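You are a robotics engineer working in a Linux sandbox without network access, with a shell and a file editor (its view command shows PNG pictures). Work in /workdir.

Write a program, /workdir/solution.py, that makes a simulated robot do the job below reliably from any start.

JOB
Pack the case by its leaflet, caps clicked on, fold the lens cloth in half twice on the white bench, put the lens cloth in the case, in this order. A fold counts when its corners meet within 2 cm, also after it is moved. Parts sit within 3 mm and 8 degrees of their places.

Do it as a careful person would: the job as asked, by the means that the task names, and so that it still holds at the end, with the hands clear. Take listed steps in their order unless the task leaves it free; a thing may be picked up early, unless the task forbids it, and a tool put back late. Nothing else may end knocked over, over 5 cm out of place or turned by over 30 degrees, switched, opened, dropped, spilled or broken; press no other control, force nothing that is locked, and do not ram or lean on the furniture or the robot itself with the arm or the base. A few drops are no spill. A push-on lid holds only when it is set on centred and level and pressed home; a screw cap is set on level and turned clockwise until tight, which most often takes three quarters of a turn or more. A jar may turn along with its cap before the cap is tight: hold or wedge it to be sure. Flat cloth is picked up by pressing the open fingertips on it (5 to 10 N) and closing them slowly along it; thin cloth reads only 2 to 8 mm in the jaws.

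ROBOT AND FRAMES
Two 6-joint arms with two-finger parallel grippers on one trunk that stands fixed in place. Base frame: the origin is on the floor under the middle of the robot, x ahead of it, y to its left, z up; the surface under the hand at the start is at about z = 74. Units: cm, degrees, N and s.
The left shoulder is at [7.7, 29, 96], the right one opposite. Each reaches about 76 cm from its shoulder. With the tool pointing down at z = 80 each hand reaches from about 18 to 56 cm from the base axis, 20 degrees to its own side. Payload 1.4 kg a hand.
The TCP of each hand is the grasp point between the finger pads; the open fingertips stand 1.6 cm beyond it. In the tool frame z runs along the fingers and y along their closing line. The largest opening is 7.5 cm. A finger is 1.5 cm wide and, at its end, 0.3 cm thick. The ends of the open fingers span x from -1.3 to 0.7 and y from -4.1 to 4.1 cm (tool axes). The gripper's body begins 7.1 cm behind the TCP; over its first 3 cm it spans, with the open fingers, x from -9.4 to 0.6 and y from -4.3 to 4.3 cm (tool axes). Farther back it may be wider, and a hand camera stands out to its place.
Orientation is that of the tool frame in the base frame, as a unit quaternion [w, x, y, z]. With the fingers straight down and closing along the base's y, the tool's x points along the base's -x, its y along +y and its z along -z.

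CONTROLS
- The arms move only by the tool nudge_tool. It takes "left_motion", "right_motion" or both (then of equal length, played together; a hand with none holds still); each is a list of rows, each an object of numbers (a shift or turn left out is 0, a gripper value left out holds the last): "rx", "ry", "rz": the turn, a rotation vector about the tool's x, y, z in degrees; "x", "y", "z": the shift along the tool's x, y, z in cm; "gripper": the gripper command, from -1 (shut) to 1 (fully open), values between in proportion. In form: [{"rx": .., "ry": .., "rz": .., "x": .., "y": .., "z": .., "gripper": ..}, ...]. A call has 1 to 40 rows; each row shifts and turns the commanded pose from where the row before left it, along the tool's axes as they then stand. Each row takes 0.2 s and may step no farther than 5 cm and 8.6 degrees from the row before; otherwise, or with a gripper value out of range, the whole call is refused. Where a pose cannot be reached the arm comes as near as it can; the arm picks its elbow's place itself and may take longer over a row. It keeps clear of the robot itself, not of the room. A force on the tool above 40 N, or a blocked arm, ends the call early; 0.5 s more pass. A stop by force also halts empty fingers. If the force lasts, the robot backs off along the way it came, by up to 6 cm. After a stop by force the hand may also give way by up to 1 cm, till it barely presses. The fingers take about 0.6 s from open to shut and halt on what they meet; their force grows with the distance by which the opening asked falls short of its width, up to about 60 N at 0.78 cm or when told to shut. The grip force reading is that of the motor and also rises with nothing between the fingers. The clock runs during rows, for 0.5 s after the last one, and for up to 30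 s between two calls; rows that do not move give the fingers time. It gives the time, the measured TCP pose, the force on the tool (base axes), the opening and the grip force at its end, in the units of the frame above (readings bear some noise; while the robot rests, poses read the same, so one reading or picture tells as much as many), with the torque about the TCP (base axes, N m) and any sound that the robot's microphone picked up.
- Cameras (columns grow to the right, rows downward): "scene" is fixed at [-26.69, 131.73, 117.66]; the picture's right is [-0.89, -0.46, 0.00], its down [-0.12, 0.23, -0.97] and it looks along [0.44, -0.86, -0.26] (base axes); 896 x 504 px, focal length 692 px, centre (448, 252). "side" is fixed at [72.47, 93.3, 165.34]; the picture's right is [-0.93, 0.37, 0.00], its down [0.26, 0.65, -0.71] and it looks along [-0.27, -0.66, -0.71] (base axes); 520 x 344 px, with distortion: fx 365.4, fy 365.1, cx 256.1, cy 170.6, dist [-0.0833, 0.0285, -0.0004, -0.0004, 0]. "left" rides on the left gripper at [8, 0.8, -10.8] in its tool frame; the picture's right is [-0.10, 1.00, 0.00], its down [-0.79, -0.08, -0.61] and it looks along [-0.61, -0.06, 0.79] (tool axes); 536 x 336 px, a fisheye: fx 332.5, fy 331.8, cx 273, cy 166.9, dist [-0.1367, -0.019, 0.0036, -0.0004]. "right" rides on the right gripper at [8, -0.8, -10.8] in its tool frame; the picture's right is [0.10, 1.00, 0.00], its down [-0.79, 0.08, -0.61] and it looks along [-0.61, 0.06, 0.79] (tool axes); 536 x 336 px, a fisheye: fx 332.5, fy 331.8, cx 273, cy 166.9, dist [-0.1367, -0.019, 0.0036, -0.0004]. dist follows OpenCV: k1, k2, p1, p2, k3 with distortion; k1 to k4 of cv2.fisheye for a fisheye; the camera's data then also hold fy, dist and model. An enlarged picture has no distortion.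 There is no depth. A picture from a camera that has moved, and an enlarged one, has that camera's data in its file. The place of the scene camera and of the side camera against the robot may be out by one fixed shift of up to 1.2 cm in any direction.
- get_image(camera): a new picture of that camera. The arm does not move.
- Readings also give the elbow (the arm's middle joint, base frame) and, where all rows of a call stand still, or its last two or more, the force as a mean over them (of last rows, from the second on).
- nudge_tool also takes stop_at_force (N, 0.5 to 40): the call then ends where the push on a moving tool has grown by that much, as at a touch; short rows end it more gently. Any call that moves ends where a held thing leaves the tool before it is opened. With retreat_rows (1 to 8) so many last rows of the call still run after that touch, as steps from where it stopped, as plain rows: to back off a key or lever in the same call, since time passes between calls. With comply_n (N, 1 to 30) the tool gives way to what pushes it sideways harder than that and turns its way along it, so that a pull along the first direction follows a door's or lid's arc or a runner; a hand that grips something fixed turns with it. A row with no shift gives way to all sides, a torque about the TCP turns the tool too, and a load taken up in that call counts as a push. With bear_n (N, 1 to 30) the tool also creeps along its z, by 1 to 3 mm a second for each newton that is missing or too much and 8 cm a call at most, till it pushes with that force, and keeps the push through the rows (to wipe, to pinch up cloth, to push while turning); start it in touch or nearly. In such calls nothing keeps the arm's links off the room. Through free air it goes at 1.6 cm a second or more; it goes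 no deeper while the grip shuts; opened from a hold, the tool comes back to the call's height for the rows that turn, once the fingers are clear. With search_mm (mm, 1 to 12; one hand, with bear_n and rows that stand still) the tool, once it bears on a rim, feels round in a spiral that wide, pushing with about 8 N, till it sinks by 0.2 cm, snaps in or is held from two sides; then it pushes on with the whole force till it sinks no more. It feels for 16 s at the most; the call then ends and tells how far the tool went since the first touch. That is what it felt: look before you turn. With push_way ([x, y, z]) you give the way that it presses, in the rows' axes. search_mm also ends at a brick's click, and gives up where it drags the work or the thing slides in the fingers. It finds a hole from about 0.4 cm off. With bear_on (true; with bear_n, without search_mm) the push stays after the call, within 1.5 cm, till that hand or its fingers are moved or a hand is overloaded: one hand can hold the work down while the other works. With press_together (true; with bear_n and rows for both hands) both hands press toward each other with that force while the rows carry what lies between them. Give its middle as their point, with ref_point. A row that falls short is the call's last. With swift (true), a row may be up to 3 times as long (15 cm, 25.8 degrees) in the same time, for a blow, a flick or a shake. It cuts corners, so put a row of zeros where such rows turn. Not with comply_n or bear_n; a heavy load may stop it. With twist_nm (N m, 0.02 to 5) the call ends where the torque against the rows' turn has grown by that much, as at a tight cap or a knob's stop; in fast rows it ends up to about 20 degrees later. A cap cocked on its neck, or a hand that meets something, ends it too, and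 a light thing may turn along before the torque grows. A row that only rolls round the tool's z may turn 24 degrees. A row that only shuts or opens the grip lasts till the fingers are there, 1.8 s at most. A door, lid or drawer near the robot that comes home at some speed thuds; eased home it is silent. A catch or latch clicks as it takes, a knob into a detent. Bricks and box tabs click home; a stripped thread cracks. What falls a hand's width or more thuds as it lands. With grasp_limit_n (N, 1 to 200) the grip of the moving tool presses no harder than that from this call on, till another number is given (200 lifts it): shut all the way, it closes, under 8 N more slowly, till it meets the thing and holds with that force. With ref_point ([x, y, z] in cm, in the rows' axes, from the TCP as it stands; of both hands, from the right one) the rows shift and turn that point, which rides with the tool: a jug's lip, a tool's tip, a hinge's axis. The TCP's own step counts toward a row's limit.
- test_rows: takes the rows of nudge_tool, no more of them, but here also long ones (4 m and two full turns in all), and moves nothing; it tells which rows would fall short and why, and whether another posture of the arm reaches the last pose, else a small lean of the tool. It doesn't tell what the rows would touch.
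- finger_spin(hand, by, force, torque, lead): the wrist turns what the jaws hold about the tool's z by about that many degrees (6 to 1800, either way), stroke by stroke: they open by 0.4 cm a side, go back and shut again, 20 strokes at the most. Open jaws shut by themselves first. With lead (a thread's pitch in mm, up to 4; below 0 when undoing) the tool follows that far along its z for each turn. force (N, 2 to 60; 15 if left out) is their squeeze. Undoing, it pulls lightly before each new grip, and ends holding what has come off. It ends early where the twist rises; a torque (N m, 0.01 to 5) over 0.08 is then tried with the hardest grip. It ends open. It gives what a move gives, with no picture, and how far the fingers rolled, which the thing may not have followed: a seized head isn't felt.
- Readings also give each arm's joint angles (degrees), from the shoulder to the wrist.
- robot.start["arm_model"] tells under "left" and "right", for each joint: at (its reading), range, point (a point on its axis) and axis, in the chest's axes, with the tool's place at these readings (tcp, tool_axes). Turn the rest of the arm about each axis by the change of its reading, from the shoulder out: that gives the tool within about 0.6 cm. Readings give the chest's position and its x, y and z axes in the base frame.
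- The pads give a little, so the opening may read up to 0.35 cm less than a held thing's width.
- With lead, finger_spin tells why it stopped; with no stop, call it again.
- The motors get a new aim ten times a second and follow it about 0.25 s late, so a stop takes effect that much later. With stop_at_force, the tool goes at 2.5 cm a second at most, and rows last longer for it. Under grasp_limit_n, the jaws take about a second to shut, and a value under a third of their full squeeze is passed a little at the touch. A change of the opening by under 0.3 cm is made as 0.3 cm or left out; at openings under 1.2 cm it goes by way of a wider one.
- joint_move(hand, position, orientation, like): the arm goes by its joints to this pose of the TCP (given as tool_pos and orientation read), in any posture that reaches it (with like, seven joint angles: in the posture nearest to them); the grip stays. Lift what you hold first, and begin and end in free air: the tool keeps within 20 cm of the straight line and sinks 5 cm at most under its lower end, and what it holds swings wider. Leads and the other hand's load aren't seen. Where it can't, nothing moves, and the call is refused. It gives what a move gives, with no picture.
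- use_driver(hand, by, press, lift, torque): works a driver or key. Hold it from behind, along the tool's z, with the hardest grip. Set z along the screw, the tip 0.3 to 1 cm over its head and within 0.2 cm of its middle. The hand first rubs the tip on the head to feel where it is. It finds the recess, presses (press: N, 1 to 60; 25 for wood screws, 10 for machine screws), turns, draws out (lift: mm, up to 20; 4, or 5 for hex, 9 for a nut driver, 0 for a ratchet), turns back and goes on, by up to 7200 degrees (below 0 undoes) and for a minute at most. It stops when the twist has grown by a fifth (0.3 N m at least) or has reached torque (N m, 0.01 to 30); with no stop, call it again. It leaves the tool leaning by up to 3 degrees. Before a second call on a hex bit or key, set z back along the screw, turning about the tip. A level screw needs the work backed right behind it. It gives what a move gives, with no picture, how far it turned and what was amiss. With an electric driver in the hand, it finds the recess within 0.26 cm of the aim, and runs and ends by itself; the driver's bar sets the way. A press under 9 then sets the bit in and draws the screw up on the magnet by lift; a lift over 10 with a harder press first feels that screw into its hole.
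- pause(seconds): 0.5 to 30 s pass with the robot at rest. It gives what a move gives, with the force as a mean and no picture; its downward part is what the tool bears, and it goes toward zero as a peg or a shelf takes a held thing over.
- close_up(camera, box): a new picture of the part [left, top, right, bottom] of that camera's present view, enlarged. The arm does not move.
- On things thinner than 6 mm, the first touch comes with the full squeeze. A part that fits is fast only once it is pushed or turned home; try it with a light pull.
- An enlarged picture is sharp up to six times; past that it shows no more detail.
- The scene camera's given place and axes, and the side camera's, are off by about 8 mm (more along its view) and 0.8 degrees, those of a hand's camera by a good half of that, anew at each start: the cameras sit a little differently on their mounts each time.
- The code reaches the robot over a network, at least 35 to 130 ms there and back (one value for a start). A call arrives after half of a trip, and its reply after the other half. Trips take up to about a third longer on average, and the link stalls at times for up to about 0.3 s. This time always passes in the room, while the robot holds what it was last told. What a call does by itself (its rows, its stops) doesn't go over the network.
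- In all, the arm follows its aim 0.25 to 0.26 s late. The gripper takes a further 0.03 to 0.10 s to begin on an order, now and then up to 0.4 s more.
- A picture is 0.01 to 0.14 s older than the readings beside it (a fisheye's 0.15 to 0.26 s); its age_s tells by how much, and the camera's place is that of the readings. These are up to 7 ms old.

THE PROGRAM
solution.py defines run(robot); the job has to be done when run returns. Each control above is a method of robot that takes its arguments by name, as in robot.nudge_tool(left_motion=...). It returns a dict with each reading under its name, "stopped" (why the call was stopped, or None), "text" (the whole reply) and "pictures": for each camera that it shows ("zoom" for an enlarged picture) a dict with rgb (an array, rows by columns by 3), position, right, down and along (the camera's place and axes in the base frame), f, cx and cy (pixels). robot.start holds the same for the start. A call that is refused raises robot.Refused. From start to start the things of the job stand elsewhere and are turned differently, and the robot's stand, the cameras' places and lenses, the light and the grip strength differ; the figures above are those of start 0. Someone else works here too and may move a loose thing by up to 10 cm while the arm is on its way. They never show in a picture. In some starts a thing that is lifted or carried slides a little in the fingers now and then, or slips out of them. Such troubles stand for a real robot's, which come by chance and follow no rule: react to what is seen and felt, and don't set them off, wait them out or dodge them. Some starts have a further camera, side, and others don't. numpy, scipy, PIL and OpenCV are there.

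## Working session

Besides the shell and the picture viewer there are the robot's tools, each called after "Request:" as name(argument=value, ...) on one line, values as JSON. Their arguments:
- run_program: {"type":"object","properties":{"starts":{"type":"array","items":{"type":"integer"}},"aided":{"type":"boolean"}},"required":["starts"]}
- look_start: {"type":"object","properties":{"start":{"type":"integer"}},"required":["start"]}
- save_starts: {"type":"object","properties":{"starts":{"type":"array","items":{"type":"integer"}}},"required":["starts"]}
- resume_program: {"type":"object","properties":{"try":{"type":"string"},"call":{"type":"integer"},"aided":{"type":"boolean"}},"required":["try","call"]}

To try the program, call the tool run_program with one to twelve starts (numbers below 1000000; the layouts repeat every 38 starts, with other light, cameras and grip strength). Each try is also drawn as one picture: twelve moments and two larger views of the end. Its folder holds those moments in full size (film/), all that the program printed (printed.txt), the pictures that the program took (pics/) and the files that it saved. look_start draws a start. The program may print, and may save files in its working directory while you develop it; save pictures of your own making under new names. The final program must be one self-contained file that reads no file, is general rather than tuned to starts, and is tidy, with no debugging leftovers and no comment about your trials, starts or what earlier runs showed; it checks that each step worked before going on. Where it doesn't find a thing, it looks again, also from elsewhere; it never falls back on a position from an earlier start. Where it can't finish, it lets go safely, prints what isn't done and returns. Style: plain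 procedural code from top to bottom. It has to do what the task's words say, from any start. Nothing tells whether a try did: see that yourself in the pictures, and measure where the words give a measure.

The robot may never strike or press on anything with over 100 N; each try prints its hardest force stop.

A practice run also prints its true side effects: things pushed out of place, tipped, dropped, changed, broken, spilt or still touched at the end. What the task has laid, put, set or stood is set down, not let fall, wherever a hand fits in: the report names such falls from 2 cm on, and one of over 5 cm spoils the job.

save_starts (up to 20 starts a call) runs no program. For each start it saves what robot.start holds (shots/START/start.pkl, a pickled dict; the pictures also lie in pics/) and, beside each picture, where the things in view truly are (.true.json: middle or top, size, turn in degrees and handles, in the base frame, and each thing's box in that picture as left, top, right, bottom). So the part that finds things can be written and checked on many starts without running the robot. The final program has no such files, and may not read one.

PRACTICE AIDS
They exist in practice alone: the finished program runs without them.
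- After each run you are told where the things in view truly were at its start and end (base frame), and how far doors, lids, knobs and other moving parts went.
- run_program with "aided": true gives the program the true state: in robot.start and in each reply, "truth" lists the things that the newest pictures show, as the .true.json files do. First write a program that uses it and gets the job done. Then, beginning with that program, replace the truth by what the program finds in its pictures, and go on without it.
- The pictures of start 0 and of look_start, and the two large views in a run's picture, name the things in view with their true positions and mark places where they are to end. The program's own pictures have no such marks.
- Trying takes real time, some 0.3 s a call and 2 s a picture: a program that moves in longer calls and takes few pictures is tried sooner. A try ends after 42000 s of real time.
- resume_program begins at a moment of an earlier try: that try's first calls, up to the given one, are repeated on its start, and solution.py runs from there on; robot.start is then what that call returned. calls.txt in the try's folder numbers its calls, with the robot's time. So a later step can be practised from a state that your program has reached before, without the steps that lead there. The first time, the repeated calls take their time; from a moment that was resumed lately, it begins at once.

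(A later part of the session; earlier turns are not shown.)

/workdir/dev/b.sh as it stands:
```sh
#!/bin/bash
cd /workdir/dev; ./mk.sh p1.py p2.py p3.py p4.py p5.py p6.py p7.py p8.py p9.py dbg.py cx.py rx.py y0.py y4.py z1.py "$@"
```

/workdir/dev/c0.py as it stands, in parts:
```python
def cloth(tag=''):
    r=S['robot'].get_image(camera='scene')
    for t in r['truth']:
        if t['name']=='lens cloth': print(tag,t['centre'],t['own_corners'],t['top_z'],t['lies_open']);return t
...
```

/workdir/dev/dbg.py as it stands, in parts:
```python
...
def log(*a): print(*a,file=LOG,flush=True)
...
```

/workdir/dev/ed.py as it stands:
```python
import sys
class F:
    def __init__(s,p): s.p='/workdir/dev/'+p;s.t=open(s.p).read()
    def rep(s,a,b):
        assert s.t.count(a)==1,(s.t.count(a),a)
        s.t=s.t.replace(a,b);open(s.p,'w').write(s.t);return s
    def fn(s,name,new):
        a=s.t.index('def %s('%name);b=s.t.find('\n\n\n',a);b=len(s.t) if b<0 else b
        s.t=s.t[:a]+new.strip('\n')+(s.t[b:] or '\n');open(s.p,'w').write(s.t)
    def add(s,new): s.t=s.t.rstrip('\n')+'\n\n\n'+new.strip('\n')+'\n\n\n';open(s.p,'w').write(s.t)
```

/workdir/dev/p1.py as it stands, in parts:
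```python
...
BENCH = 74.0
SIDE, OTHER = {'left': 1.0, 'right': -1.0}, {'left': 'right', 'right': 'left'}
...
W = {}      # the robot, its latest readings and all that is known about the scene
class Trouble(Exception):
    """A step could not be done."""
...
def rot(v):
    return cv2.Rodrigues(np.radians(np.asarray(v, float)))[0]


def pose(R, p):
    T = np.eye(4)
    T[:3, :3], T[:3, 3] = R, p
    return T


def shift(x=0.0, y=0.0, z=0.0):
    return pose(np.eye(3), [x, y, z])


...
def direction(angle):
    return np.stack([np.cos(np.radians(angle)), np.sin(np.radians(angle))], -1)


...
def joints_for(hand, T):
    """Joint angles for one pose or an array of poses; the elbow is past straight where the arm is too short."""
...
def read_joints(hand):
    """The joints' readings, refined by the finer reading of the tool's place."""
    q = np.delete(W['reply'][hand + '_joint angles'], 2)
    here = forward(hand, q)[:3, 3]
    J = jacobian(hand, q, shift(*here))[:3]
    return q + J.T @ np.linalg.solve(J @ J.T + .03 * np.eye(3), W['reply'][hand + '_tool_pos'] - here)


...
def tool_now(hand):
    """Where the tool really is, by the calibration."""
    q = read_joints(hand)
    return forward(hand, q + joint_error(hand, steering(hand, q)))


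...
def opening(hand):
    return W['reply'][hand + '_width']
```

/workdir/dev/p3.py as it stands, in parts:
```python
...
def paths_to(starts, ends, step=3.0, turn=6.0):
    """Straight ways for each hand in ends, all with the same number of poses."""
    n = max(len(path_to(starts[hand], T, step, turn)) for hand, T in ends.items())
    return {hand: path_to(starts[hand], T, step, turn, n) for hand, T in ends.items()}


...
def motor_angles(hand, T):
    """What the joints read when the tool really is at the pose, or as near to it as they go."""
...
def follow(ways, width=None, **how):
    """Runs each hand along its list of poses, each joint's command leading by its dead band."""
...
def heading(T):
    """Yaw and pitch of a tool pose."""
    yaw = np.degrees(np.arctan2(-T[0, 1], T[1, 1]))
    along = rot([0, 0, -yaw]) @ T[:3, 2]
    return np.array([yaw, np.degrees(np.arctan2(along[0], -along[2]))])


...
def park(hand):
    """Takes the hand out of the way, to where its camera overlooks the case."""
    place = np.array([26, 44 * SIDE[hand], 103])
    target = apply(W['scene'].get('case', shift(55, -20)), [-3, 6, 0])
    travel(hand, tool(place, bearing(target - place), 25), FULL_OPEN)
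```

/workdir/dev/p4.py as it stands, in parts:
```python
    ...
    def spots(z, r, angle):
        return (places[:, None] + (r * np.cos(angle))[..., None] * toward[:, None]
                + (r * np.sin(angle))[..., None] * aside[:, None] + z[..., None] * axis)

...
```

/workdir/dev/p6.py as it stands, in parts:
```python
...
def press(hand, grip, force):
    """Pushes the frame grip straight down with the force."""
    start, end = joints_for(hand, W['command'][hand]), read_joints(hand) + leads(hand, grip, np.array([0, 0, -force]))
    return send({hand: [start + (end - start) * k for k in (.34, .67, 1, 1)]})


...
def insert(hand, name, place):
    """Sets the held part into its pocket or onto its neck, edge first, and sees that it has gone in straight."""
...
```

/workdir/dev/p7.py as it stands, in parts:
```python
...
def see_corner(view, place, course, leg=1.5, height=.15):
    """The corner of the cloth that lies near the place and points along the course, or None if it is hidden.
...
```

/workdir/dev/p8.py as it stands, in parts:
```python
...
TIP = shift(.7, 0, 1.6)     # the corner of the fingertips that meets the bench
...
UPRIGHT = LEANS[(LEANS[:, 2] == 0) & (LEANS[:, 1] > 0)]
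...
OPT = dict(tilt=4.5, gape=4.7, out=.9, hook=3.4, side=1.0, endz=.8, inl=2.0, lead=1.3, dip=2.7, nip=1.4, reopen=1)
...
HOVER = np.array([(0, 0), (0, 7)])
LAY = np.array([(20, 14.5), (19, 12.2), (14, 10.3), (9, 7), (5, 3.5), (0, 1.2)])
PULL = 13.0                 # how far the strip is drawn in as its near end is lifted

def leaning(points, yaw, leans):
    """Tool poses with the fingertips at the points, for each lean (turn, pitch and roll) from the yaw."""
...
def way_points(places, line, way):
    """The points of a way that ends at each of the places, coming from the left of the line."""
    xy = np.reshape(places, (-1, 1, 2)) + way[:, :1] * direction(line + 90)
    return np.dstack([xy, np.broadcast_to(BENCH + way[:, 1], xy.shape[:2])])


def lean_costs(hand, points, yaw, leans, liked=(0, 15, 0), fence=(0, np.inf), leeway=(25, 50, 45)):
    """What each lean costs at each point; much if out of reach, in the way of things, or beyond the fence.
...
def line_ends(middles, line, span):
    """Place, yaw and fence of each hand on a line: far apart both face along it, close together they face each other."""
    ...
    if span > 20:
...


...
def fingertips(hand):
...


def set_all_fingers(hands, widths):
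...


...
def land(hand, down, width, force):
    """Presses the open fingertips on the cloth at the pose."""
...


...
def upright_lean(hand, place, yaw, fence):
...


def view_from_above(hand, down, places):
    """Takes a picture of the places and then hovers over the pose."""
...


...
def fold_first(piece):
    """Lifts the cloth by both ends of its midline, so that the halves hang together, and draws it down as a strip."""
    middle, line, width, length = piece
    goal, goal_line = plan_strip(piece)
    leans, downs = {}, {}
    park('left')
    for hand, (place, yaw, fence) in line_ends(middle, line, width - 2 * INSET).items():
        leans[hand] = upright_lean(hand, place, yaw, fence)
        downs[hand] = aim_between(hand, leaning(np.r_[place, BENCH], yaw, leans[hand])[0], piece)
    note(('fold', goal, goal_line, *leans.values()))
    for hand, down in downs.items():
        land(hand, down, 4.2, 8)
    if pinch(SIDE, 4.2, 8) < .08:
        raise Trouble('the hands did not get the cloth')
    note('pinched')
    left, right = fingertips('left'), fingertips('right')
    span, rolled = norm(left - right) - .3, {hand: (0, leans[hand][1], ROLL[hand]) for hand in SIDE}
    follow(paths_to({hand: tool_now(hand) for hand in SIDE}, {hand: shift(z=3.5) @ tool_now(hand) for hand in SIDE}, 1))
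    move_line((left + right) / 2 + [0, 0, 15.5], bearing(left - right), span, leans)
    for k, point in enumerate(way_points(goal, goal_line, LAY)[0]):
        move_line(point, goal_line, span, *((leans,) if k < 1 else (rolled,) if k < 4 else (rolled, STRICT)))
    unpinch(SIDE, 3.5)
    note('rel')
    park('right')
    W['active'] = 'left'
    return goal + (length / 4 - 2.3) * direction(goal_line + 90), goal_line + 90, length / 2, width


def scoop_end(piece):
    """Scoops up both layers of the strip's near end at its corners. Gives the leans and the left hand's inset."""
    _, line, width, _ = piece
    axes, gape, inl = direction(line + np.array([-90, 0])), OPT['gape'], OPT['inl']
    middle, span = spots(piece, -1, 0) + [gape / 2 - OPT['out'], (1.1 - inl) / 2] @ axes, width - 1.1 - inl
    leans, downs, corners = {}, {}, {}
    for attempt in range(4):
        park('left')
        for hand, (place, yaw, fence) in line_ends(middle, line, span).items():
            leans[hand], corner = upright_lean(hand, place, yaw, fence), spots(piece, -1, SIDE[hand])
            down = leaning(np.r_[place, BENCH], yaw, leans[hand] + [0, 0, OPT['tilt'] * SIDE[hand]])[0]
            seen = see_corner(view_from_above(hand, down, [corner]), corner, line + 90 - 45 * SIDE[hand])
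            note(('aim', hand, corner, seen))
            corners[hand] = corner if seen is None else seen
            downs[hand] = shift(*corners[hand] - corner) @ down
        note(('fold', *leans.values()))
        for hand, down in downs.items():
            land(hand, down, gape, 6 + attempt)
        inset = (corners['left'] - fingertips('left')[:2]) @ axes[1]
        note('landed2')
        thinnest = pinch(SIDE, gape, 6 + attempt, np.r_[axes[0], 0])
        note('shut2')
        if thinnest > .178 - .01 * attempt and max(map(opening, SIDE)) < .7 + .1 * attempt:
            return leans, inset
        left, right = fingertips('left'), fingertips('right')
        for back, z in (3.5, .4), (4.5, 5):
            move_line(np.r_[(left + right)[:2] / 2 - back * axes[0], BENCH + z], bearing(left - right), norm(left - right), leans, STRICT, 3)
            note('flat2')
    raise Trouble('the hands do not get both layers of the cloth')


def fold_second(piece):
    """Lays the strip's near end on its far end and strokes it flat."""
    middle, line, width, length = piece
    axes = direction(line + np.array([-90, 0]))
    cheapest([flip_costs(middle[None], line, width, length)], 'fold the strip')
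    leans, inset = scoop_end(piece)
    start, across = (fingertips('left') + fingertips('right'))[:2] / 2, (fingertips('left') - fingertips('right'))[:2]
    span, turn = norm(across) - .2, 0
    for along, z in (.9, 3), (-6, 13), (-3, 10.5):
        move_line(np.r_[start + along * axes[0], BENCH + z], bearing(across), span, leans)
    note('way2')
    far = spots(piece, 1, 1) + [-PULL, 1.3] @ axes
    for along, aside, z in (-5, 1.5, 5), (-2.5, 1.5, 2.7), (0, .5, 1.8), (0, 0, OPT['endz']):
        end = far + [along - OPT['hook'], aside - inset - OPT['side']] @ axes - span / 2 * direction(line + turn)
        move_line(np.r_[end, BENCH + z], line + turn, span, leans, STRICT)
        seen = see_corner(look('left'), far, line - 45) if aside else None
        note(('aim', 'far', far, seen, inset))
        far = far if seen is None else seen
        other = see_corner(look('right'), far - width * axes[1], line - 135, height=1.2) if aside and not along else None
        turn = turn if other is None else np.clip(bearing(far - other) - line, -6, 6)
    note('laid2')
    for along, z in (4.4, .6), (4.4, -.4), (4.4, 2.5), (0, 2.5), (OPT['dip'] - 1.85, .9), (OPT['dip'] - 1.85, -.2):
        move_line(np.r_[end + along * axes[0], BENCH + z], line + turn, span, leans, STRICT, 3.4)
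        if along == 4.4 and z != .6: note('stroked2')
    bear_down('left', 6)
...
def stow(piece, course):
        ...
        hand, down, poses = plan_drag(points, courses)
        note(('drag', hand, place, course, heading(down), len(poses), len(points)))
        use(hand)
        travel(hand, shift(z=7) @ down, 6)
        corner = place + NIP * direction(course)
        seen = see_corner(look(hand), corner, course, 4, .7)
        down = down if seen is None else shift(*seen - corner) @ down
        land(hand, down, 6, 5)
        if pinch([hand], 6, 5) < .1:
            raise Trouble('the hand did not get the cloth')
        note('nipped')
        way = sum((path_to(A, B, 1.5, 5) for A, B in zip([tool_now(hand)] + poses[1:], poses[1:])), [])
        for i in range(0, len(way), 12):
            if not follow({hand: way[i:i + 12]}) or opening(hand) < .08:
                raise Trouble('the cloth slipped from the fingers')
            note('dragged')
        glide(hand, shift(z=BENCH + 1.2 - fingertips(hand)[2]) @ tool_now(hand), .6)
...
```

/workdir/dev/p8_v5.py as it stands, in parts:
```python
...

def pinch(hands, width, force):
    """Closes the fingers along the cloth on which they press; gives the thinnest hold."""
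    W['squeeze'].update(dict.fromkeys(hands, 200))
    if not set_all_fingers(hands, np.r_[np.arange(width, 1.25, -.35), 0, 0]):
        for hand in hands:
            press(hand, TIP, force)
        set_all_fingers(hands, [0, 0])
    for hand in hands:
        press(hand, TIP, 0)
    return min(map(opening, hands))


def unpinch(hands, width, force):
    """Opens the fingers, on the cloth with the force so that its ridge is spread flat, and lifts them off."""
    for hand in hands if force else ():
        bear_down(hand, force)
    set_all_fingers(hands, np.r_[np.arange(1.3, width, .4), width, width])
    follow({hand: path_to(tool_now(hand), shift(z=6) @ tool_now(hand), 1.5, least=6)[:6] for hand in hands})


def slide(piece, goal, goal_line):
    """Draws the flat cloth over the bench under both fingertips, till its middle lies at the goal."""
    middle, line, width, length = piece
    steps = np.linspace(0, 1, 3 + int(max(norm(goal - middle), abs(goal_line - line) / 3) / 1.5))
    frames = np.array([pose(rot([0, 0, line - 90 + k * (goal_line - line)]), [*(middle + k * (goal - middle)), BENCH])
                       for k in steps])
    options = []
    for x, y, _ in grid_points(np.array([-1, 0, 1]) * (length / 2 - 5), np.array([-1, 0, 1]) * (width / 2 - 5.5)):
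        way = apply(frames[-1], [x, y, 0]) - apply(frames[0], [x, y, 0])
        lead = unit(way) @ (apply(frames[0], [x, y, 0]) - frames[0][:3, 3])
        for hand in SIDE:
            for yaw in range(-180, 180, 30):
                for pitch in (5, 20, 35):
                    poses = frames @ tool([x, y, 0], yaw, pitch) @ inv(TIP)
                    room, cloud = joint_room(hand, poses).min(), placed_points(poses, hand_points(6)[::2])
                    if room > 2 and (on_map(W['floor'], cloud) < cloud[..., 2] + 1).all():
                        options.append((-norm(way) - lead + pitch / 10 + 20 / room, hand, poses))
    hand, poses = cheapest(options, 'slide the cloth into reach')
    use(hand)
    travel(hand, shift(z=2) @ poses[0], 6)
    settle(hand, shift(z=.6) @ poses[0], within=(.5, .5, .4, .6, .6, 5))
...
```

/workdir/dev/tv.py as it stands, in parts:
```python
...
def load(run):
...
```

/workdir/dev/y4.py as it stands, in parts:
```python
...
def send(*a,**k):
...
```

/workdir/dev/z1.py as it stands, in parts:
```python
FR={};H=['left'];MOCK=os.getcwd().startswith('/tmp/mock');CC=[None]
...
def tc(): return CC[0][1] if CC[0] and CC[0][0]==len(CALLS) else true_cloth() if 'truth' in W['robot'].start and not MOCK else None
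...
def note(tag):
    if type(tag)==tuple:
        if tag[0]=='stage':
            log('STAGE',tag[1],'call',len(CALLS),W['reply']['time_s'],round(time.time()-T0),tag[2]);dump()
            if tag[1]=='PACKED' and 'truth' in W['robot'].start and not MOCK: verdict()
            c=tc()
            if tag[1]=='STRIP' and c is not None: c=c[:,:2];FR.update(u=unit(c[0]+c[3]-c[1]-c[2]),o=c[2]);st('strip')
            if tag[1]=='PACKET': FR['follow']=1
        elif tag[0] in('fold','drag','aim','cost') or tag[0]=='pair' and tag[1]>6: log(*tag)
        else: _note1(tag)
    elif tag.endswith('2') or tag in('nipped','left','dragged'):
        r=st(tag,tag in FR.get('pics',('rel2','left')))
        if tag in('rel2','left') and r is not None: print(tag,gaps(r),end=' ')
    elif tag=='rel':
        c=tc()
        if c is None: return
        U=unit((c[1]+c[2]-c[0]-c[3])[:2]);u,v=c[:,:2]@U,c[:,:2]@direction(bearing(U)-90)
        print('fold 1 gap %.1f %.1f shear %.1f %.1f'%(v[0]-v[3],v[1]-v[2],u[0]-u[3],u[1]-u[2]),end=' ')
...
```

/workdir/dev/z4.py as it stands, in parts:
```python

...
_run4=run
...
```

```bash
cd /workdir/runs; for s in 1049 1034 1031 1030 1056; do echo $s; grep -E "^   (land|test|close)|^shut2" 086_start$s/log.txt | awk '{print} /^shut2/{exit}' | ../dev/sq 110; done
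```

```text
1049
 land | .00 3.7 4.7 | .00 4.2 4.7 [28.6 .4 . 28.2] [.2 .1]
 test l-.17 r-.16 | -.47 3.3 4.1 | -.46 3.9 4.1 [28.6 .4 . 28.2] [.2 .1]
 test l-.19 r-.09 | -.53 3.1 4.0 | -.26 3.8 4.1 [28.6 .4 . 28.2] [.2 .1]
 test l-.21 r-.18 | -.54 2.3 4.0 | -.16 3.4 4.1 [28.6 .4 . 28.2] [.2 .1]
 test l-.18 r-.17 | -.63 1.7 4.1 | -.01 3.2 4.1 [28.5 .2 -.1 28.] [.2 .1]
 test l-.10 r-.14 | -.38 1.2 4.1 | .13 3.0 4.1 [28.3 .1 -.1 27.9] [.2 .1]
 test l0.01 r-.17 | -.09 1.2 4.1 | .26 2.6 4.1 [28.3 .5 -. 28.] [.2 .1]
 test l-.05 r-.08 | .11 1.3 4.2 | .48 2.1 4.1 [28.2 .7 .1 27.9] [.2 .1]
 test l0.11 r-.15 | .36 1.2 4.1 | .65 2.1 4.1 [28.2 .9 .3 27.9] [.2 .1]
 test r-.03 | .95 1.6 4.7 | .94 2.0 4.1 [28.2 1.5 .6 27.9] [.2 .1]
 test r-.03 | .95 1.6 4.7 | 1.20 1.8 4.1 [28.3 1.5 .6 27.9] [.2 .1]
 close | .70 1.4 3.6 | 1.04 1.5 3.5 [28.2 1.3 .6 27.9] [.2 .1]
 close | .87 1.8 2.6 | 1.14 1.9 2.6 [28.2 2. 1.8 27.9] [1.8 .1]
 close | .86 2.1 1.4 | 1.63 2.6 1.4 [28.2 2.9 3.2 27.9] [2.6 .]
 close | .51 1.5 .2 | 1.58 2.9 .2 [28.4 3.8 3.9 28.] [2.8 .2]
shut2 u [28.4 3.8 3.9 28.] v [. .1 -.1 -.6] z [.2 2.8 .2 .1] max 24.8 w .21 .24 [3. -2. -.4] 122
1034
 land | .00 3.7 4.7 | .00 4.0 4.7 [28.9 .7 . 28.2] [.1 .1]
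 test l-.16 r-.17 | -.45 3.3 4.1 | -.48 3.4 4.1 [28.9 .7 . 28.2] [.1 .1]
 test l-.14 r-.19 | -.35 3.1 4.1 | -.26 3.4 4.2 [28.9 .7 . 28.2] [.1 .1]
 test l-.18 r-.20 | -.24 2.9 4.1 | -.10 3.2 4.2 [28.9 .7 . 28.2] [.1 .1]
 test l-.16 r-.18 | -.04 2.6 4.2 | .01 2.9 4.2 [28.9 .7 . 28.2] [.1 .1]
 test l-.14 r-.22 | .12 2.0 4.2 | .11 2.5 4.2 [28.7 .6 . 28.1] [.1 .1]
 test l-.16 r-.26 | .17 1.5 4.1 | .12 1.9 4.1 [28.5 .4 -.1 27.9] [.1 .1]
 test l-.01 r-.14 | .47 1.3 4.1 | .31 1.8 4.1 [28.4 .7 .2 27.8] [.1 .1]
 test l-.11 r0.64 | .65 1.4 4.1 | 1.26 3.0 4.2 [28.3 .9 .3 27.8] [.1 .1]
 test l0.69 | 1.60 2.6 4.1 | 1.80 3.4 4.7 [28.4 1.7 1.1 27.9] [.7 .1]
 close | 1.41 1.4 3.7 | .81 2.0 3.5 [28.4 1.5 1.3 27.9] [2. .2]
 close | 1.33 1.9 2.6 | .78 2.5 2.6 [28.4 2.9 2.6 27.8] [2.8 .1]
 close | 1.21 2.1 1.4 | .87 2.4 1.4 [28.4 4. 3.8 27.8] [3.8 .6]
 close | 1.15 1.3 .7 | .79 2.2 .9 [28.3 4.1 4.2 27.9] [3.9 .7]
shut2 u [28.3 4.2 4.4 27.9] v [.3 -.9 -.6 -.8] z [.2 4.1 .8 .1] max 24.4 w .23 .26 [3.7 -1.5 -.1] 132
1031
 land | .00 4.1 4.7 | .00 3.9 4.7 [28.4 .2 . 28.1] [.2 .1]
 test l-.13 r-.19 | -.44 3.8 4.1 | -.50 3.5 4.1 [28.4 .2 . 28.1] [.2 .1]
 test l-.09 r-.17 | -.31 3.9 4.1 | -.35 3.4 4.1 [28.4 .2 . 28.1] [.2 .1]
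 test l-.18 r-.17 | -.24 3.5 4.0 | -.23 3.0 4.1 [28.4 .2 . 28.1] [.2 .1]
 test l-.11 r-.14 | .01 3.4 4.2 | -.09 3.0 4.1 [28.4 .2 . 28.1] [.2 .1]
 test l-.17 r-.18 | .11 2.6 4.2 | .01 2.2 4.1 [28.4 .2 . 28.1] [.2 .1]
 test l-.11 r-.15 | .29 2.3 4.2 | .14 2.3 4.1 [28.4 .2 . 28.1] [.2 .1]
 test l-.23 r-.17 | .32 1.8 4.0 | .29 1.8 4.2 [28.4 .2 -.1 28.1] [.2 .1]
 test l-.18 r-.20 | .43 1.7 4.1 | .36 1.3 4.1 [28.4 .2 -.1 28.1] [.2 .1]
 test l-.16 r-.23 | .58 1.5 4.1 | .53 .9 4.1 [28.3 .1 . 28.] [.2 .1]
 test l-.13 r-.18 | .76 .9 4.1 | .62 1.0 3.9 [28.1 .1 .1 27.8] [.2 .1]
 close | 1.35 1.2 3.4 | 1.13 1.2 3.5 [27.9 1.5 1.4 27.8] [.2 .]
 close | 1.31 1.2 2.9 | 1.23 1.4 2.9 [27.8 2.1 2.1 27.7] [.3 .1]
 close | 1.91 2.4 1.5 | 1.73 2.2 1.6 [28.1 3.9 4. 27.8] [.2 .1]
 close | 1.56 1.5 .4 | 1.93 2.6 1.0 [28.3 4.7 4.7 28.1] [.5 .3]
shut2 u [28.4 4.8 4.8 28.2] v [.1 -.3 -.1 -.4] z [.2 .6 .4 .1] max 23.6 w .35 .97 [4.5 -1.1 -.2] 129
1030
 land | .00 3.8 4.7 | .00 3.6 4.7 [28.5 .3 . 28.2] [.2 .1]
 test l-.25 r-.25 | -.54 3.2 4.1 | -.55 3.1 4.1 [28.5 .3 . 28.2] [.2 .1]
 test l0.01 r-.00 | -.11 3.8 4.1 | -.19 3.7 4.1 [28.5 .3 . 28.2] [.2 .1]
 test l0.16 r0.03 | .17 3.9 4.1 | .19 4.1 4.1 [28.5 .3 . 28.2] [.2 .1]
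 test r0.08 | .47 3.8 4.7 | .63 4.0 4.1 [28.5 .3 . 28.2] [.2 .1]
 close | .54 3.9 3.7 | .81 4.1 3.6 [28.5 .5 .5 28.2] [.1 .1]
 close | .55 4.3 2.6 | .91 4.3 2.6 [28.5 1.4 1.7 28.2] [.4 .2]
 close | .33 3.9 1.4 | .79 4.1 1.5 [28.5 2.4 2.8 28.2] [.6 .1]
 close | .42 4.6 .2 | .59 4.2 .0 [28.5 3.7 3.9 28.2] [.6 .3]
shut2 u [28.5 3.7 4. 28.2] v [.4 -.3 -.1 -.5] z [.2 .7 .3 .1] max 24.8 w .23 .0 [3. -1.1 .1] 105
1056
 land | .00 4.0 4.7 | .00 4.3 4.7 [28.8 .8 . 28.2] [.2 .1]
 test l-.25 r-.24 | -.54 3.5 4.1 | -.54 3.6 4.1 [28.8 .8 . 28.2] [.2 .1]
 test l-.22 r-.22 | -.47 3.3 4.1 | -.44 3.6 4.1 [28.8 .8 . 28.2] [.2 .1]
 test l-.24 r-.22 | -.41 3.0 4.1 | -.39 3.2 4.1 [28.8 .8 . 28.2] [.2 .1]
 test l-.27 r-.25 | -.24 2.4 4.2 | -.35 2.7 4.1 [28.7 .8 . 28.2] [.2 .1]
 test l-.23 r-.25 | -.15 1.6 4.2 | -.27 2.0 4.1 [28.4 .5 -.1 28.] [.2 .1]
 test l-.13 r-.23 | -.08 1.5 4.1 | -.16 1.6 4.1 [28.3 .5 -.3 27.9] [.2 .1]
 test l0.04 r-.16 | .25 1.7 4.1 | -.00 1.6 4.2 [28.3 .9 -.1 27.9] [.2 .1]
 test l-.17 r0.05 | .37 1.3 4.1 | .24 1.6 4.1 [28.3 1. -. 27.9] [.2 .1]
 test l0.16 | .79 1.7 4.1 | .83 2.1 4.7 [28.4 1.3 .4 27.9] [.2 .1]
 close | 1.13 2.1 3.6 | .56 1.8 3.6 [28.3 1.7 1.2 27.9] [1.2 .1]
 close | 1.04 1.7 2.6 | .50 2.0 2.5 [28.3 2.4 2.3 27.9] [1.6 .]
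 close | 1.03 1.6 1.5 | .58 2.1 1.4 [28.3 3.2 3.1 27.9] [1.9 .1]
 close | .47 1.2 .3 | .55 2.4 .2 [28.3 3.9 3.9 27.8] [2.7 .2]
shut2 u [28.3 3.9 3.9 27.8] v [-.2 -.5 -.2 -.1] z [.2 2.7 .2 .1] max 24.5 w .26 .23 [3.6 -1.3 -.4] 124
```

```bash
cd /workdir/runs; grep -E "^(shut2|fold |  TROUBLE|landed2)" 086_start1030/log.txt | head -9 | ../dev/sq 130; grep -E "^(shut2|fold |aim)" 086_start1037/log.txt | head -4 | ../dev/sq 130; cd ../dev; cat > t92.py <<'EOF'
from vw import *
for s in (1030,1031,1056):
    VS,C=load(f'086_start{s}');print(s,W['offset']['left'].round(1),W['drift']['left'].round(1))
    k=[i for i,c in enumerate(C) if c and c.get('by')=='press bear_down'][2:4]
    for i in range(k[0]-1,k[1]+2):
        c=C[i]
        if c and (i in k or i+1 in k): print(i,c.get('by'),c['left_wrist_force'],c['left_tool_pos'],c['right_wrist_force'],c['right_tool_pos'])
EOF
python3 t92.py | ./sq
```

```text
fold [43.61 13.57] 20 [. 35. .] [. 15. .]
fold [. 35. .] [. 35. .]
landed2 u [28.5 .3 . 28.2] v [.4 -.1 . -.5] z [.2 .2 .1 .1] max 28.5 w 4.67 4.69 [.3 -1. -.1] 86
shut2 u [28.5 3.7 4. 28.2] v [.4 -.3 -.1 -.5] z [.2 .7 .3 .1] max 24.8 w .23 .0 [3. -1.1 .1] 105
fold [. 35. .] [. 35. .]
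landed2 u [27.4 -. . 27.1] v [-.6 .2 .4 -1.5] z [.2 .3 .1 .1] max 27.5 w 4.67 4.69 [. -1. -.1] 121
shut2 u [27.5 3.3 3.8 27.1] v [-.4 .1 .3 -1.4] z [.2 .7 .1 .1] max 24.2 w .39 .0 [2.8 -1. .] 152
fold [. 35. .] [. 35. .]
landed2 u [27. .5 1.8 26.7] v [-1.1 .9 .7 -2.1] z [.2 .4 .1 .1] max 26.6 w 4.65 4.69 [.8 -.5 -.2] 168
aim right [62.65 4.9] [34.67 11.14] -.2737856506510066
aim left [67.82 31.92] [40.51 37.96] .4999659318271871
fold [46.09 9.25] 10 [. 35. .] [. 15. .]
aim right [62.69 5.78] [35.31 11.31] -.057537357939990576
1030 [-.2 .1 1.3 1.7 -.6 .4] [.6 -.1 .]
80 follow glide [-.5, 1.1, 1.9] [28.72, 20.42, 80.41] [-3.3, -3.7, 7.0] [31.52, 10.49, 77.0]
81 press bear_down [-.1, .8, 1.6] [28.72, 20.42, 80.41] [-1.6, -.9, 7.4] [31.53, 10.35, 76.9]
84 follow glide [-2.4, 3.0, 13.3] [29.04, 20.04, 76.25] [-1.4, -.6, 8.1] [31.51, 10.37, 76.89]
85 press bear_down [-1.5, 1.4, 8.5] [28.93, 20.12, 76.19] [-.4, -1.3, 7.9] [31.5, 10.37, 76.9]
1031 [-.1 -.4 .7 -1.7 -.2 1.4] [-.7 .4 -.2]
85 follow glide [-.2, .5, 1.1] [35.41, 26.63, 79.79] [-1.7, -.9, 4.1] [32.92, 15.51, 76.7]
86 press bear_down [-1.1, .2, 1.6] [35.41, 26.63, 79.79] [-1.4, -.7, 6.3] [32.76, 15.45, 76.59]
89 follow glide [-.3, -.3, 2.2] [35.91, 26.41, 75.66] [-1.5, -1.1, 7.5] [32.76, 15.45, 76.59]
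90 press bear_down [1.5, .9, 6.6] [35.79, 26.5, 75.57] [-.5, -1.0, 5.5] [32.76, 15.45, 76.59]
1056 [-.1 .4 .2 -.3 2. -.7] [-.4 -.7 -.1]
87 follow glide [.4, .7, 2.7] [31.59, 16.55, 80.12] [-2.8, -3.1, 6.3] [33.3, 4.06, 75.8]
88 press bear_down [-.8, 1.5, 2.8] [31.59, 16.55, 80.12] [.3, 1.6, 8.3] [33.24, 3.93, 75.71]
90 follow glide [1.3, 1.5, 4.0] [31.71, 16.39, 75.87] [.4, 1.0, 7.4] [33.24, 3.93, 75.7]
91 press bear_down [.5, .6, 8.3] [31.65, 16.49, 75.78] [1.2, 1.5, 7.5] [33.24, 3.93, 75.7]
```

```bash
cd /workdir/runs; ls 086_start1030/pics | wc -l; ls 086_start1030/pics | grep png | sed -n '20,40p' | tr '\n' ' '; head -24 086_start1037/log.txt | grep -v "^cost" | ../dev/sq 150
```

```text
142
045_scene.png 047_left.png 050_left.png 051_scene.png 056_right.png 060_left.png 091_left.png 093_left.png 094_scene.png 095_scene.png 099_right.png 102_left.png 139_right.png 142_left.png 190_right.png 193_left.png 240_right.png 243_left.png 294_left.png 297_left.png 298_scene.png STAGE PACKED call 34 64.5 110 None
STAGE FLAT call 40 96.4 130 (array([51.49, 21.37]), 77.41230773925781, 28.091943740844727, 28.47332763671875)
aim right [62.65 4.9] [34.67 11.14] -.2737856506510066
aim left [67.82 31.92] [40.51 37.96] .4999659318271871
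fold [46.09 9.25] 10 [. 35. .] [. 15. .]
 ! 55 stopped in row 9 (right hand): the held thing left the tool; the commanded pose is now the measured one stopped in row 9 (right hand): the held 
 TROUBLE <run_path>.Trouble: the hands did not get the cloth
STAGE FLAT call 78 188.6 233 (array([51.94, 21.74]), 78.94358825683594, 28.8754825592041, 26.658784866333008)
aim right [62.69 5.78] [35.31 11.31] -.057537357939990576
aim left [65.52 33.4] [42.25 38.06] 1.6269765810774808
fold [46.01 9.7] 10 [. 35. .] [. 15. .]
STAGE STRIP call 110 270.6 373 (array([46.38, 15.]), 90.0, 14.0, 29.25)
strip u [30.7 2.6 . 28.] v [1.2 2.9 . 1.7] z [.1 .1 .1 .1] max 30.7 w 7.51 7.51 [19.2 -1.8 16.6] 110
aim right [31.75 8.] [31.8 8.4]
```

```bash
cd /workdir/dev; cp p8.py p8_v8.py; cat > /tmp/e.py <<'EOF'
import sys; sys.path.insert(0,'/workdir/dev')
from ed import F
f=F('p8.py')
a=f.t.index("OPT = ");b=f.t.index("\n",a);f.rep(f.t[a:b],"OPT = dict(tilt=3.8, tilt2=2.8, force=3, bite=3.7, hook=3.3, side=1.0, endz=.8, inl=2.0, dip=2.7, nip=1.4, tuck=1.4, tbite=3.9)")
f.fn('pinch','''
def pinch(hands, width, force):
    """Closes the fingers along the cloth on which they press; gives the hands that have not got it."""
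    W['squeeze'].update(dict.fromkeys(hands, 200))
    if not set_all_fingers(hands, np.r_[np.arange(width, 1.25, -.35), 0, 0]):
        for hand in hands:
            press(hand, TIP, force)
        set_all_fingers(hands, [0, 0])
    for hand in hands:
        press(hand, TIP, 0)
    return [hand for hand in hands if opening(hand) < .08]


def scoop(ends, inward, tilts=None):
    """Gathers all layers at an edge of the cloth: one finger sweeps in over the bench while the other stays over the cloth.

    ends holds each hand's pose with the fingers shut. Gives the hands that have not got the cloth.
    """
    def posed(hand, back, tilt, z):
        tip = (ends[hand] @ TIP)[:3, 3]
        return pose(rot(tilt * np.r_[inward[1], -inward[0], 0]), np.r_[tip[:2] - back * inward, z]) @ shift(*-tip) @ ends[hand]

    steep, flat = tilts or (OPT['tilt'], OPT['tilt2'])
    W['squeeze'].update(dict.fromkeys(ends, 200))
    for hand in ends:
        land(hand, posed(hand, GAPE / 2 + 1, steep + .5, BENCH), GAPE, OPT['force'])
    note(('scoop', 'land', ends, inward))
    widths = (GAPE, GAPE, GAPE, 3.5, 2.4, 1.3, 0)
    for before, width in zip(widths, widths[1:]):
        angles = {}
        for hand in ends:       # each joint keeps its present lead, which stands for the push and the friction
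            T = posed(hand, max(width, .5) / 2, steep if width > 3 else flat, fingertips(hand)[2])
            step = motor_angles(hand, T) - read_joints(hand)
            angles[hand] = joints_for(hand, W['command'][hand]) + np.outer([.4, .75, 1], step)
        send(angles, np.linspace(before, width, 4)[1:] * (width > 0))
        note(('scoop', 'close', ends, inward))
    set_all_fingers(ends, [0])
    for hand in ends:
        press(hand, TIP, 0)
    return [hand for hand in ends if opening(hand) < .1]
''')
f.rep("PULL = 13.0 ","GAPE = 4.9                  # opening of the fingers before they scoop\nPULL = 13.0 ")
f.rep('''    for hand, down in downs.items():
        land(hand, down, 4.2, 8)
    if pinch(SIDE, 4.2, 8) < .08:
        raise Trouble('the hands did not get the cloth')
''','''    empty = list(downs)
    for width in (4.2, 4.6, 5.2):
        for hand in empty:
            land(hand, downs[hand], width, 8)
        empty = pinch(empty, width, 8)
        if not empty:
            break
        note(('aim', 'again', empty))
        lift(empty, 3)
    else:
        raise Trouble('the hands did not get the cloth')
''')
f.fn('unpinch','''
def lift(hands, height):
    follow(paths_to({hand: tool_now(hand) for hand in hands}, {hand: shift(z=height) @ tool_now(hand) for hand in hands}, 1))


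def unpinch(hands, width):
    """Opens the fingers and lifts them off."""
    widths = np.minimum(np.arange(1.3, width + 1, .6), width)
    follow({hand: [tool_now(hand)] * len(widths) for hand in hands}, widths)
    lift(hands, 6)
''')
f.rep("    follow(paths_to({hand: tool_now(hand) for hand in SIDE}, {hand: shift(z=3.5) @ tool_now(hand) for hand in SIDE}, 1))\n","    lift(SIDE, 3.5)\n")
f.rep("if pinch([hand], 6, 5) < .1:","if pinch([hand], 6, 5):")
f.fn('scoop_end','''
def scoop_end(piece):
    """Scoops up both layers of the strip's near end. Gives the leans, and the left hand's place from its corner."""
    _, line, width, _ = piece
    axes, inl = direction(line + np.array([-90, 0])), OPT['inl']
    middle, span = spots(piece, -1, 0) + [OPT['bite'], (1.1 - inl) / 2] @ axes, width - 1.1 - inl
    leans, ends, corners = {}, {}, {}
    park('left')
    for hand, (place, yaw, fence) in line_ends(middle, line, span).items():
        leans[hand], corner = upright_lean(hand, place - 2.5 * axes[0], yaw, fence), spots(piece, -1, SIDE[hand])
        end = leaning(np.r_[place, BENCH], yaw, leans[hand])[0]
        view = view_from_above(hand, shift(*-2.5 * axes[0]) @ end, [corner])
        seen = see_corner(view, corner, line + 90 - 45 * SIDE[hand])
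        note(('aim', hand, corner, seen))
        corners[hand] = corner if seen is None else seen
        ends[hand] = shift(*corners[hand] - corner) @ end
    note(('fold', *leans.values()))
    empty = scoop(ends, axes[0])
    for tilts in (2.5, 1), (1, 0):
        note('shut2')
        if empty:
            lift(empty, 3)
            empty = scoop({hand: ends[hand] for hand in empty}, axes[0], tilts)
    if empty:
        raise Trouble('the hands do not get both layers of the cloth')
    return leans, axes @ (fingertips('left')[:2] - corners['left'])
''')
f.rep("leans, inset = scoop_end(piece)","leans, (bite, inset) = scoop_end(piece)")
f.rep("[along - OPT['hook'], aside - inset - OPT['side']]","[along - OPT['hook'] - bite + 3.45, aside + inset - OPT['side']]")
f.rep("note(('aim', 'far', far, seen, inset))","note(('aim', 'far', far, seen, round(bite, 1), round(inset, 1)))")
f.rep('''    W['active'] = 'left'
    return far - [length''','''    W['active'] = 'left'
    tuck(far, line)
    return far - [length''')
f.rep('''def fold_second(piece):''','''def tuck(corner, line):
    """Pinches the four layers at the packet's open corner from the side, so that their tips come to lie together."""
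    axes = direction(line + np.array([-90, 0]))
    place = corner - [OPT['tuck'], OPT['tbite']] @ axes
    costs = lean_costs('left', way_points(place, 0, HOVER), line - 90, UPRIGHT, (0, 8, 0), leeway=(5, 50, 45))
    end = leaning(np.r_[place, BENCH], line - 90, UPRIGHT[costs[0].sum(0).argmin()])[0]
    seen = see_corner(view_from_above('left', shift(*[-2.5, 3] @ axes) @ end, [corner]), corner, line - 45, 3, .5)
    note(('aim', 'tuck', corner, seen, heading(end)))
    scoop({'left': end if seen is None else shift(*seen - corner) @ end}, -axes[1])
    note('tucked2')
    unpinch(['left'], 4)
    note('end2')


def fold_second(piece):''')
f=F('z1.py')
f.rep("        elif tag[0] in('fold',","""        elif tag[0]=='scoop':
            _,t,ends,way=tag;way=np.r_[way,0];r=tc();c=np.zeros((4,3)) if r is None else np.c_[(r[:,:2]-FR['o'])@np.c_[FR['u'],[-FR['u'][1],FR['u'][0]]],r[:,2]-74]
            log('  ',t,*['| %.1f %.1f %.1f'%((fingertips(h)-(ends[h]@TIP)[:3,3])@way+opening(h)/2,np.degrees(tool_now(h)[2,1]*np.sign(tool_now(h)[:3,1]@way)),opening(h)) for h in SIDE if h in ends],c[:,int(abs(way[1])>.7)].round(1),c[1:3,2].round(1))
        elif tag[0] in('fold',""")
f.rep("FR.get('pics',('rel2','left'))","FR.get('pics',('rel2','end2'))");f.rep("if tag in('rel2','left') and","if tag in('rel2','end2','left') and")
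EOF
python3 /tmp/e.py && ./b.sh z4.py && timeout 500 python3 mock.py 23 && grep -E "land|close|TROUBLE|Error" /tmp/mock/log.txt | head -16 | cut -c1-60
```

```text
MOCK 23 done 43 calls 130 s sim 41 s real
```

```bash
cd /workdir/dev; ls; cat /tmp/mock/log.txt | tail -30; wc -l p?.py; cat b.sh; cat z4.py
```

```text
b.sh
bak1
c0.py
cal.pkl
cn.py
cr.py
cx.py
dbg.py
e1.py
e2.py
e3.py
e4.py
e5.py
ed.py
fl.py
fs.py
g1.py
g2.py
k1.py
last.sh
lay.py
lib0.py
log.txt
mk.sh
mock.py
mont.py
off.py
old1
p1.py
p2.py
p3.py
p4.py
p5.py
p6.py
p7.py
p7_v4.py
p7_v5.py
p7_v6.py
p8.py
p8_old.py
p8_sfold.py
p8_v2.py
p8_v3.py
p8_v4.py
p8_v5.py
p8_v6.py
p8_v7.py
p8_v8.py
p9.py
queue.txt
r1.py
r2.py
rx.py
sight.pkl
sight2.pkl
sq
summ.py
sv.py
t1.py
t10.py
t11.py
t12.py
t13.py
t14.py
t15.py
t16.py
t17.py
t18.py
t19.py
t2.py
t20.py
t21.py
t22.py
t23.py
t24.py
t25.py
t26.py
t27.py
t28.py
t29.py
t3.py
t30.py
t31.py
t32.py
t33.py
t34.py
t35.py
t36.py
t4.py
t40.py
t41.py
t42.py
t5.py
t50.py
t51.py
t52.py
t53.py
t6.py
t60.py
t61.py
t62.py
t63.py
t64.py
t7.py
t70.py
t71.py
t72.py
t73.py
t74.py
t75.py
t76.py
t8.py
t80.py
t81.py
t82.py
t83.py
t9.py
t90.py
t91.py
t92.py
tv.py
vis0.py
vw.py
x1.py
x10.py
x11.py
x12.py
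x13.py
x14.py
x15.py
x16.py
x17.py
x18.py
x19.py
x2.py
x20.py
x21.py
x22.py
x23.py
x24.py
x25.py
x26.py
x27.py
x28.py
x29.py
x3.py
x30.py
x31.py
x32.py
x4.py
x40.py
x41.py
x5.py
x6.py
x7.py
x8.py
x9.py
y0.py
y1.py
y2.py
y3.py
y4.py
z1.py
z2.py
z3.py
z4.py
zs
zv.py
STAGE PACKED call 34 45.8000000000001 29 None
cost reach the cloth with both hands -0.6
STAGE FLAT call 34 45.8000000000001 30 (array([49.77, 24.73]), 74.40719604492188, 28.19999885559082, 28.200002670288086)
cost lay down the folded cloth 1.9
cost look at the cloth 0.7
aim right [60.43 10.28] [33.57 18.19] None
cost look at the cloth 0.5
aim left [67.91 37.47] [40.94 45.36] None
fold [47.18 11.32] -10 [ 0. 35.  0.] [ 0. 15.  0.]
STAGE PACKET call 61 124.8000000000009 40 (array([48., 16.]), 80.0, 14.100003242492676, 4.1999969482421875)
   207 p1.py
   253 p2.py
   271 p3.py
   313 p4.py
    87 p5.py
   347 p6.py
   111 p7.py
   512 p8.py
    66 p9.py
  2167 total
#!/bin/bash
cd /workdir/dev; ./mk.sh p1.py p2.py p3.py p4.py p5.py p6.py p7.py p8.py p9.py dbg.py cx.py rx.py y0.py y4.py z1.py "$@"

def pack_case(): pass
def verdict(): pass
def stow(*a): pass
_run4=run
def run(robot):
    OPT.update(VAR.get(START,{}));ROLL['left']=OPT.get('roll',ROLL['left'])
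    if START in VAR: print(VAR[START])
    try: _run4(robot)
    except Exception: log(traceback.format_exc());print('CRASH',traceback.format_exc()[-200:])
    dump()
VAR={}
def tipstate(tag,way,stays):
    r=tc();c=np.zeros((4,3)) if r is None else np.c_[(r[:,:2]-FR['o'])@np.c_[FR['u'],[-FR['u'][1],FR['u'][0]]],r[:,2]-74]
    log('  ',tag,*['| %.2f %.1f %.1f'%(fingertips(h)@way+opening(h)/2-stays[h],np.degrees(tool_now(h)[2,1]*np.sign(tool_now(h)[:3,1]@way)),opening(h)) for h in SIDE],c[:,0].round(1),c[1:3,2].round(1))
```

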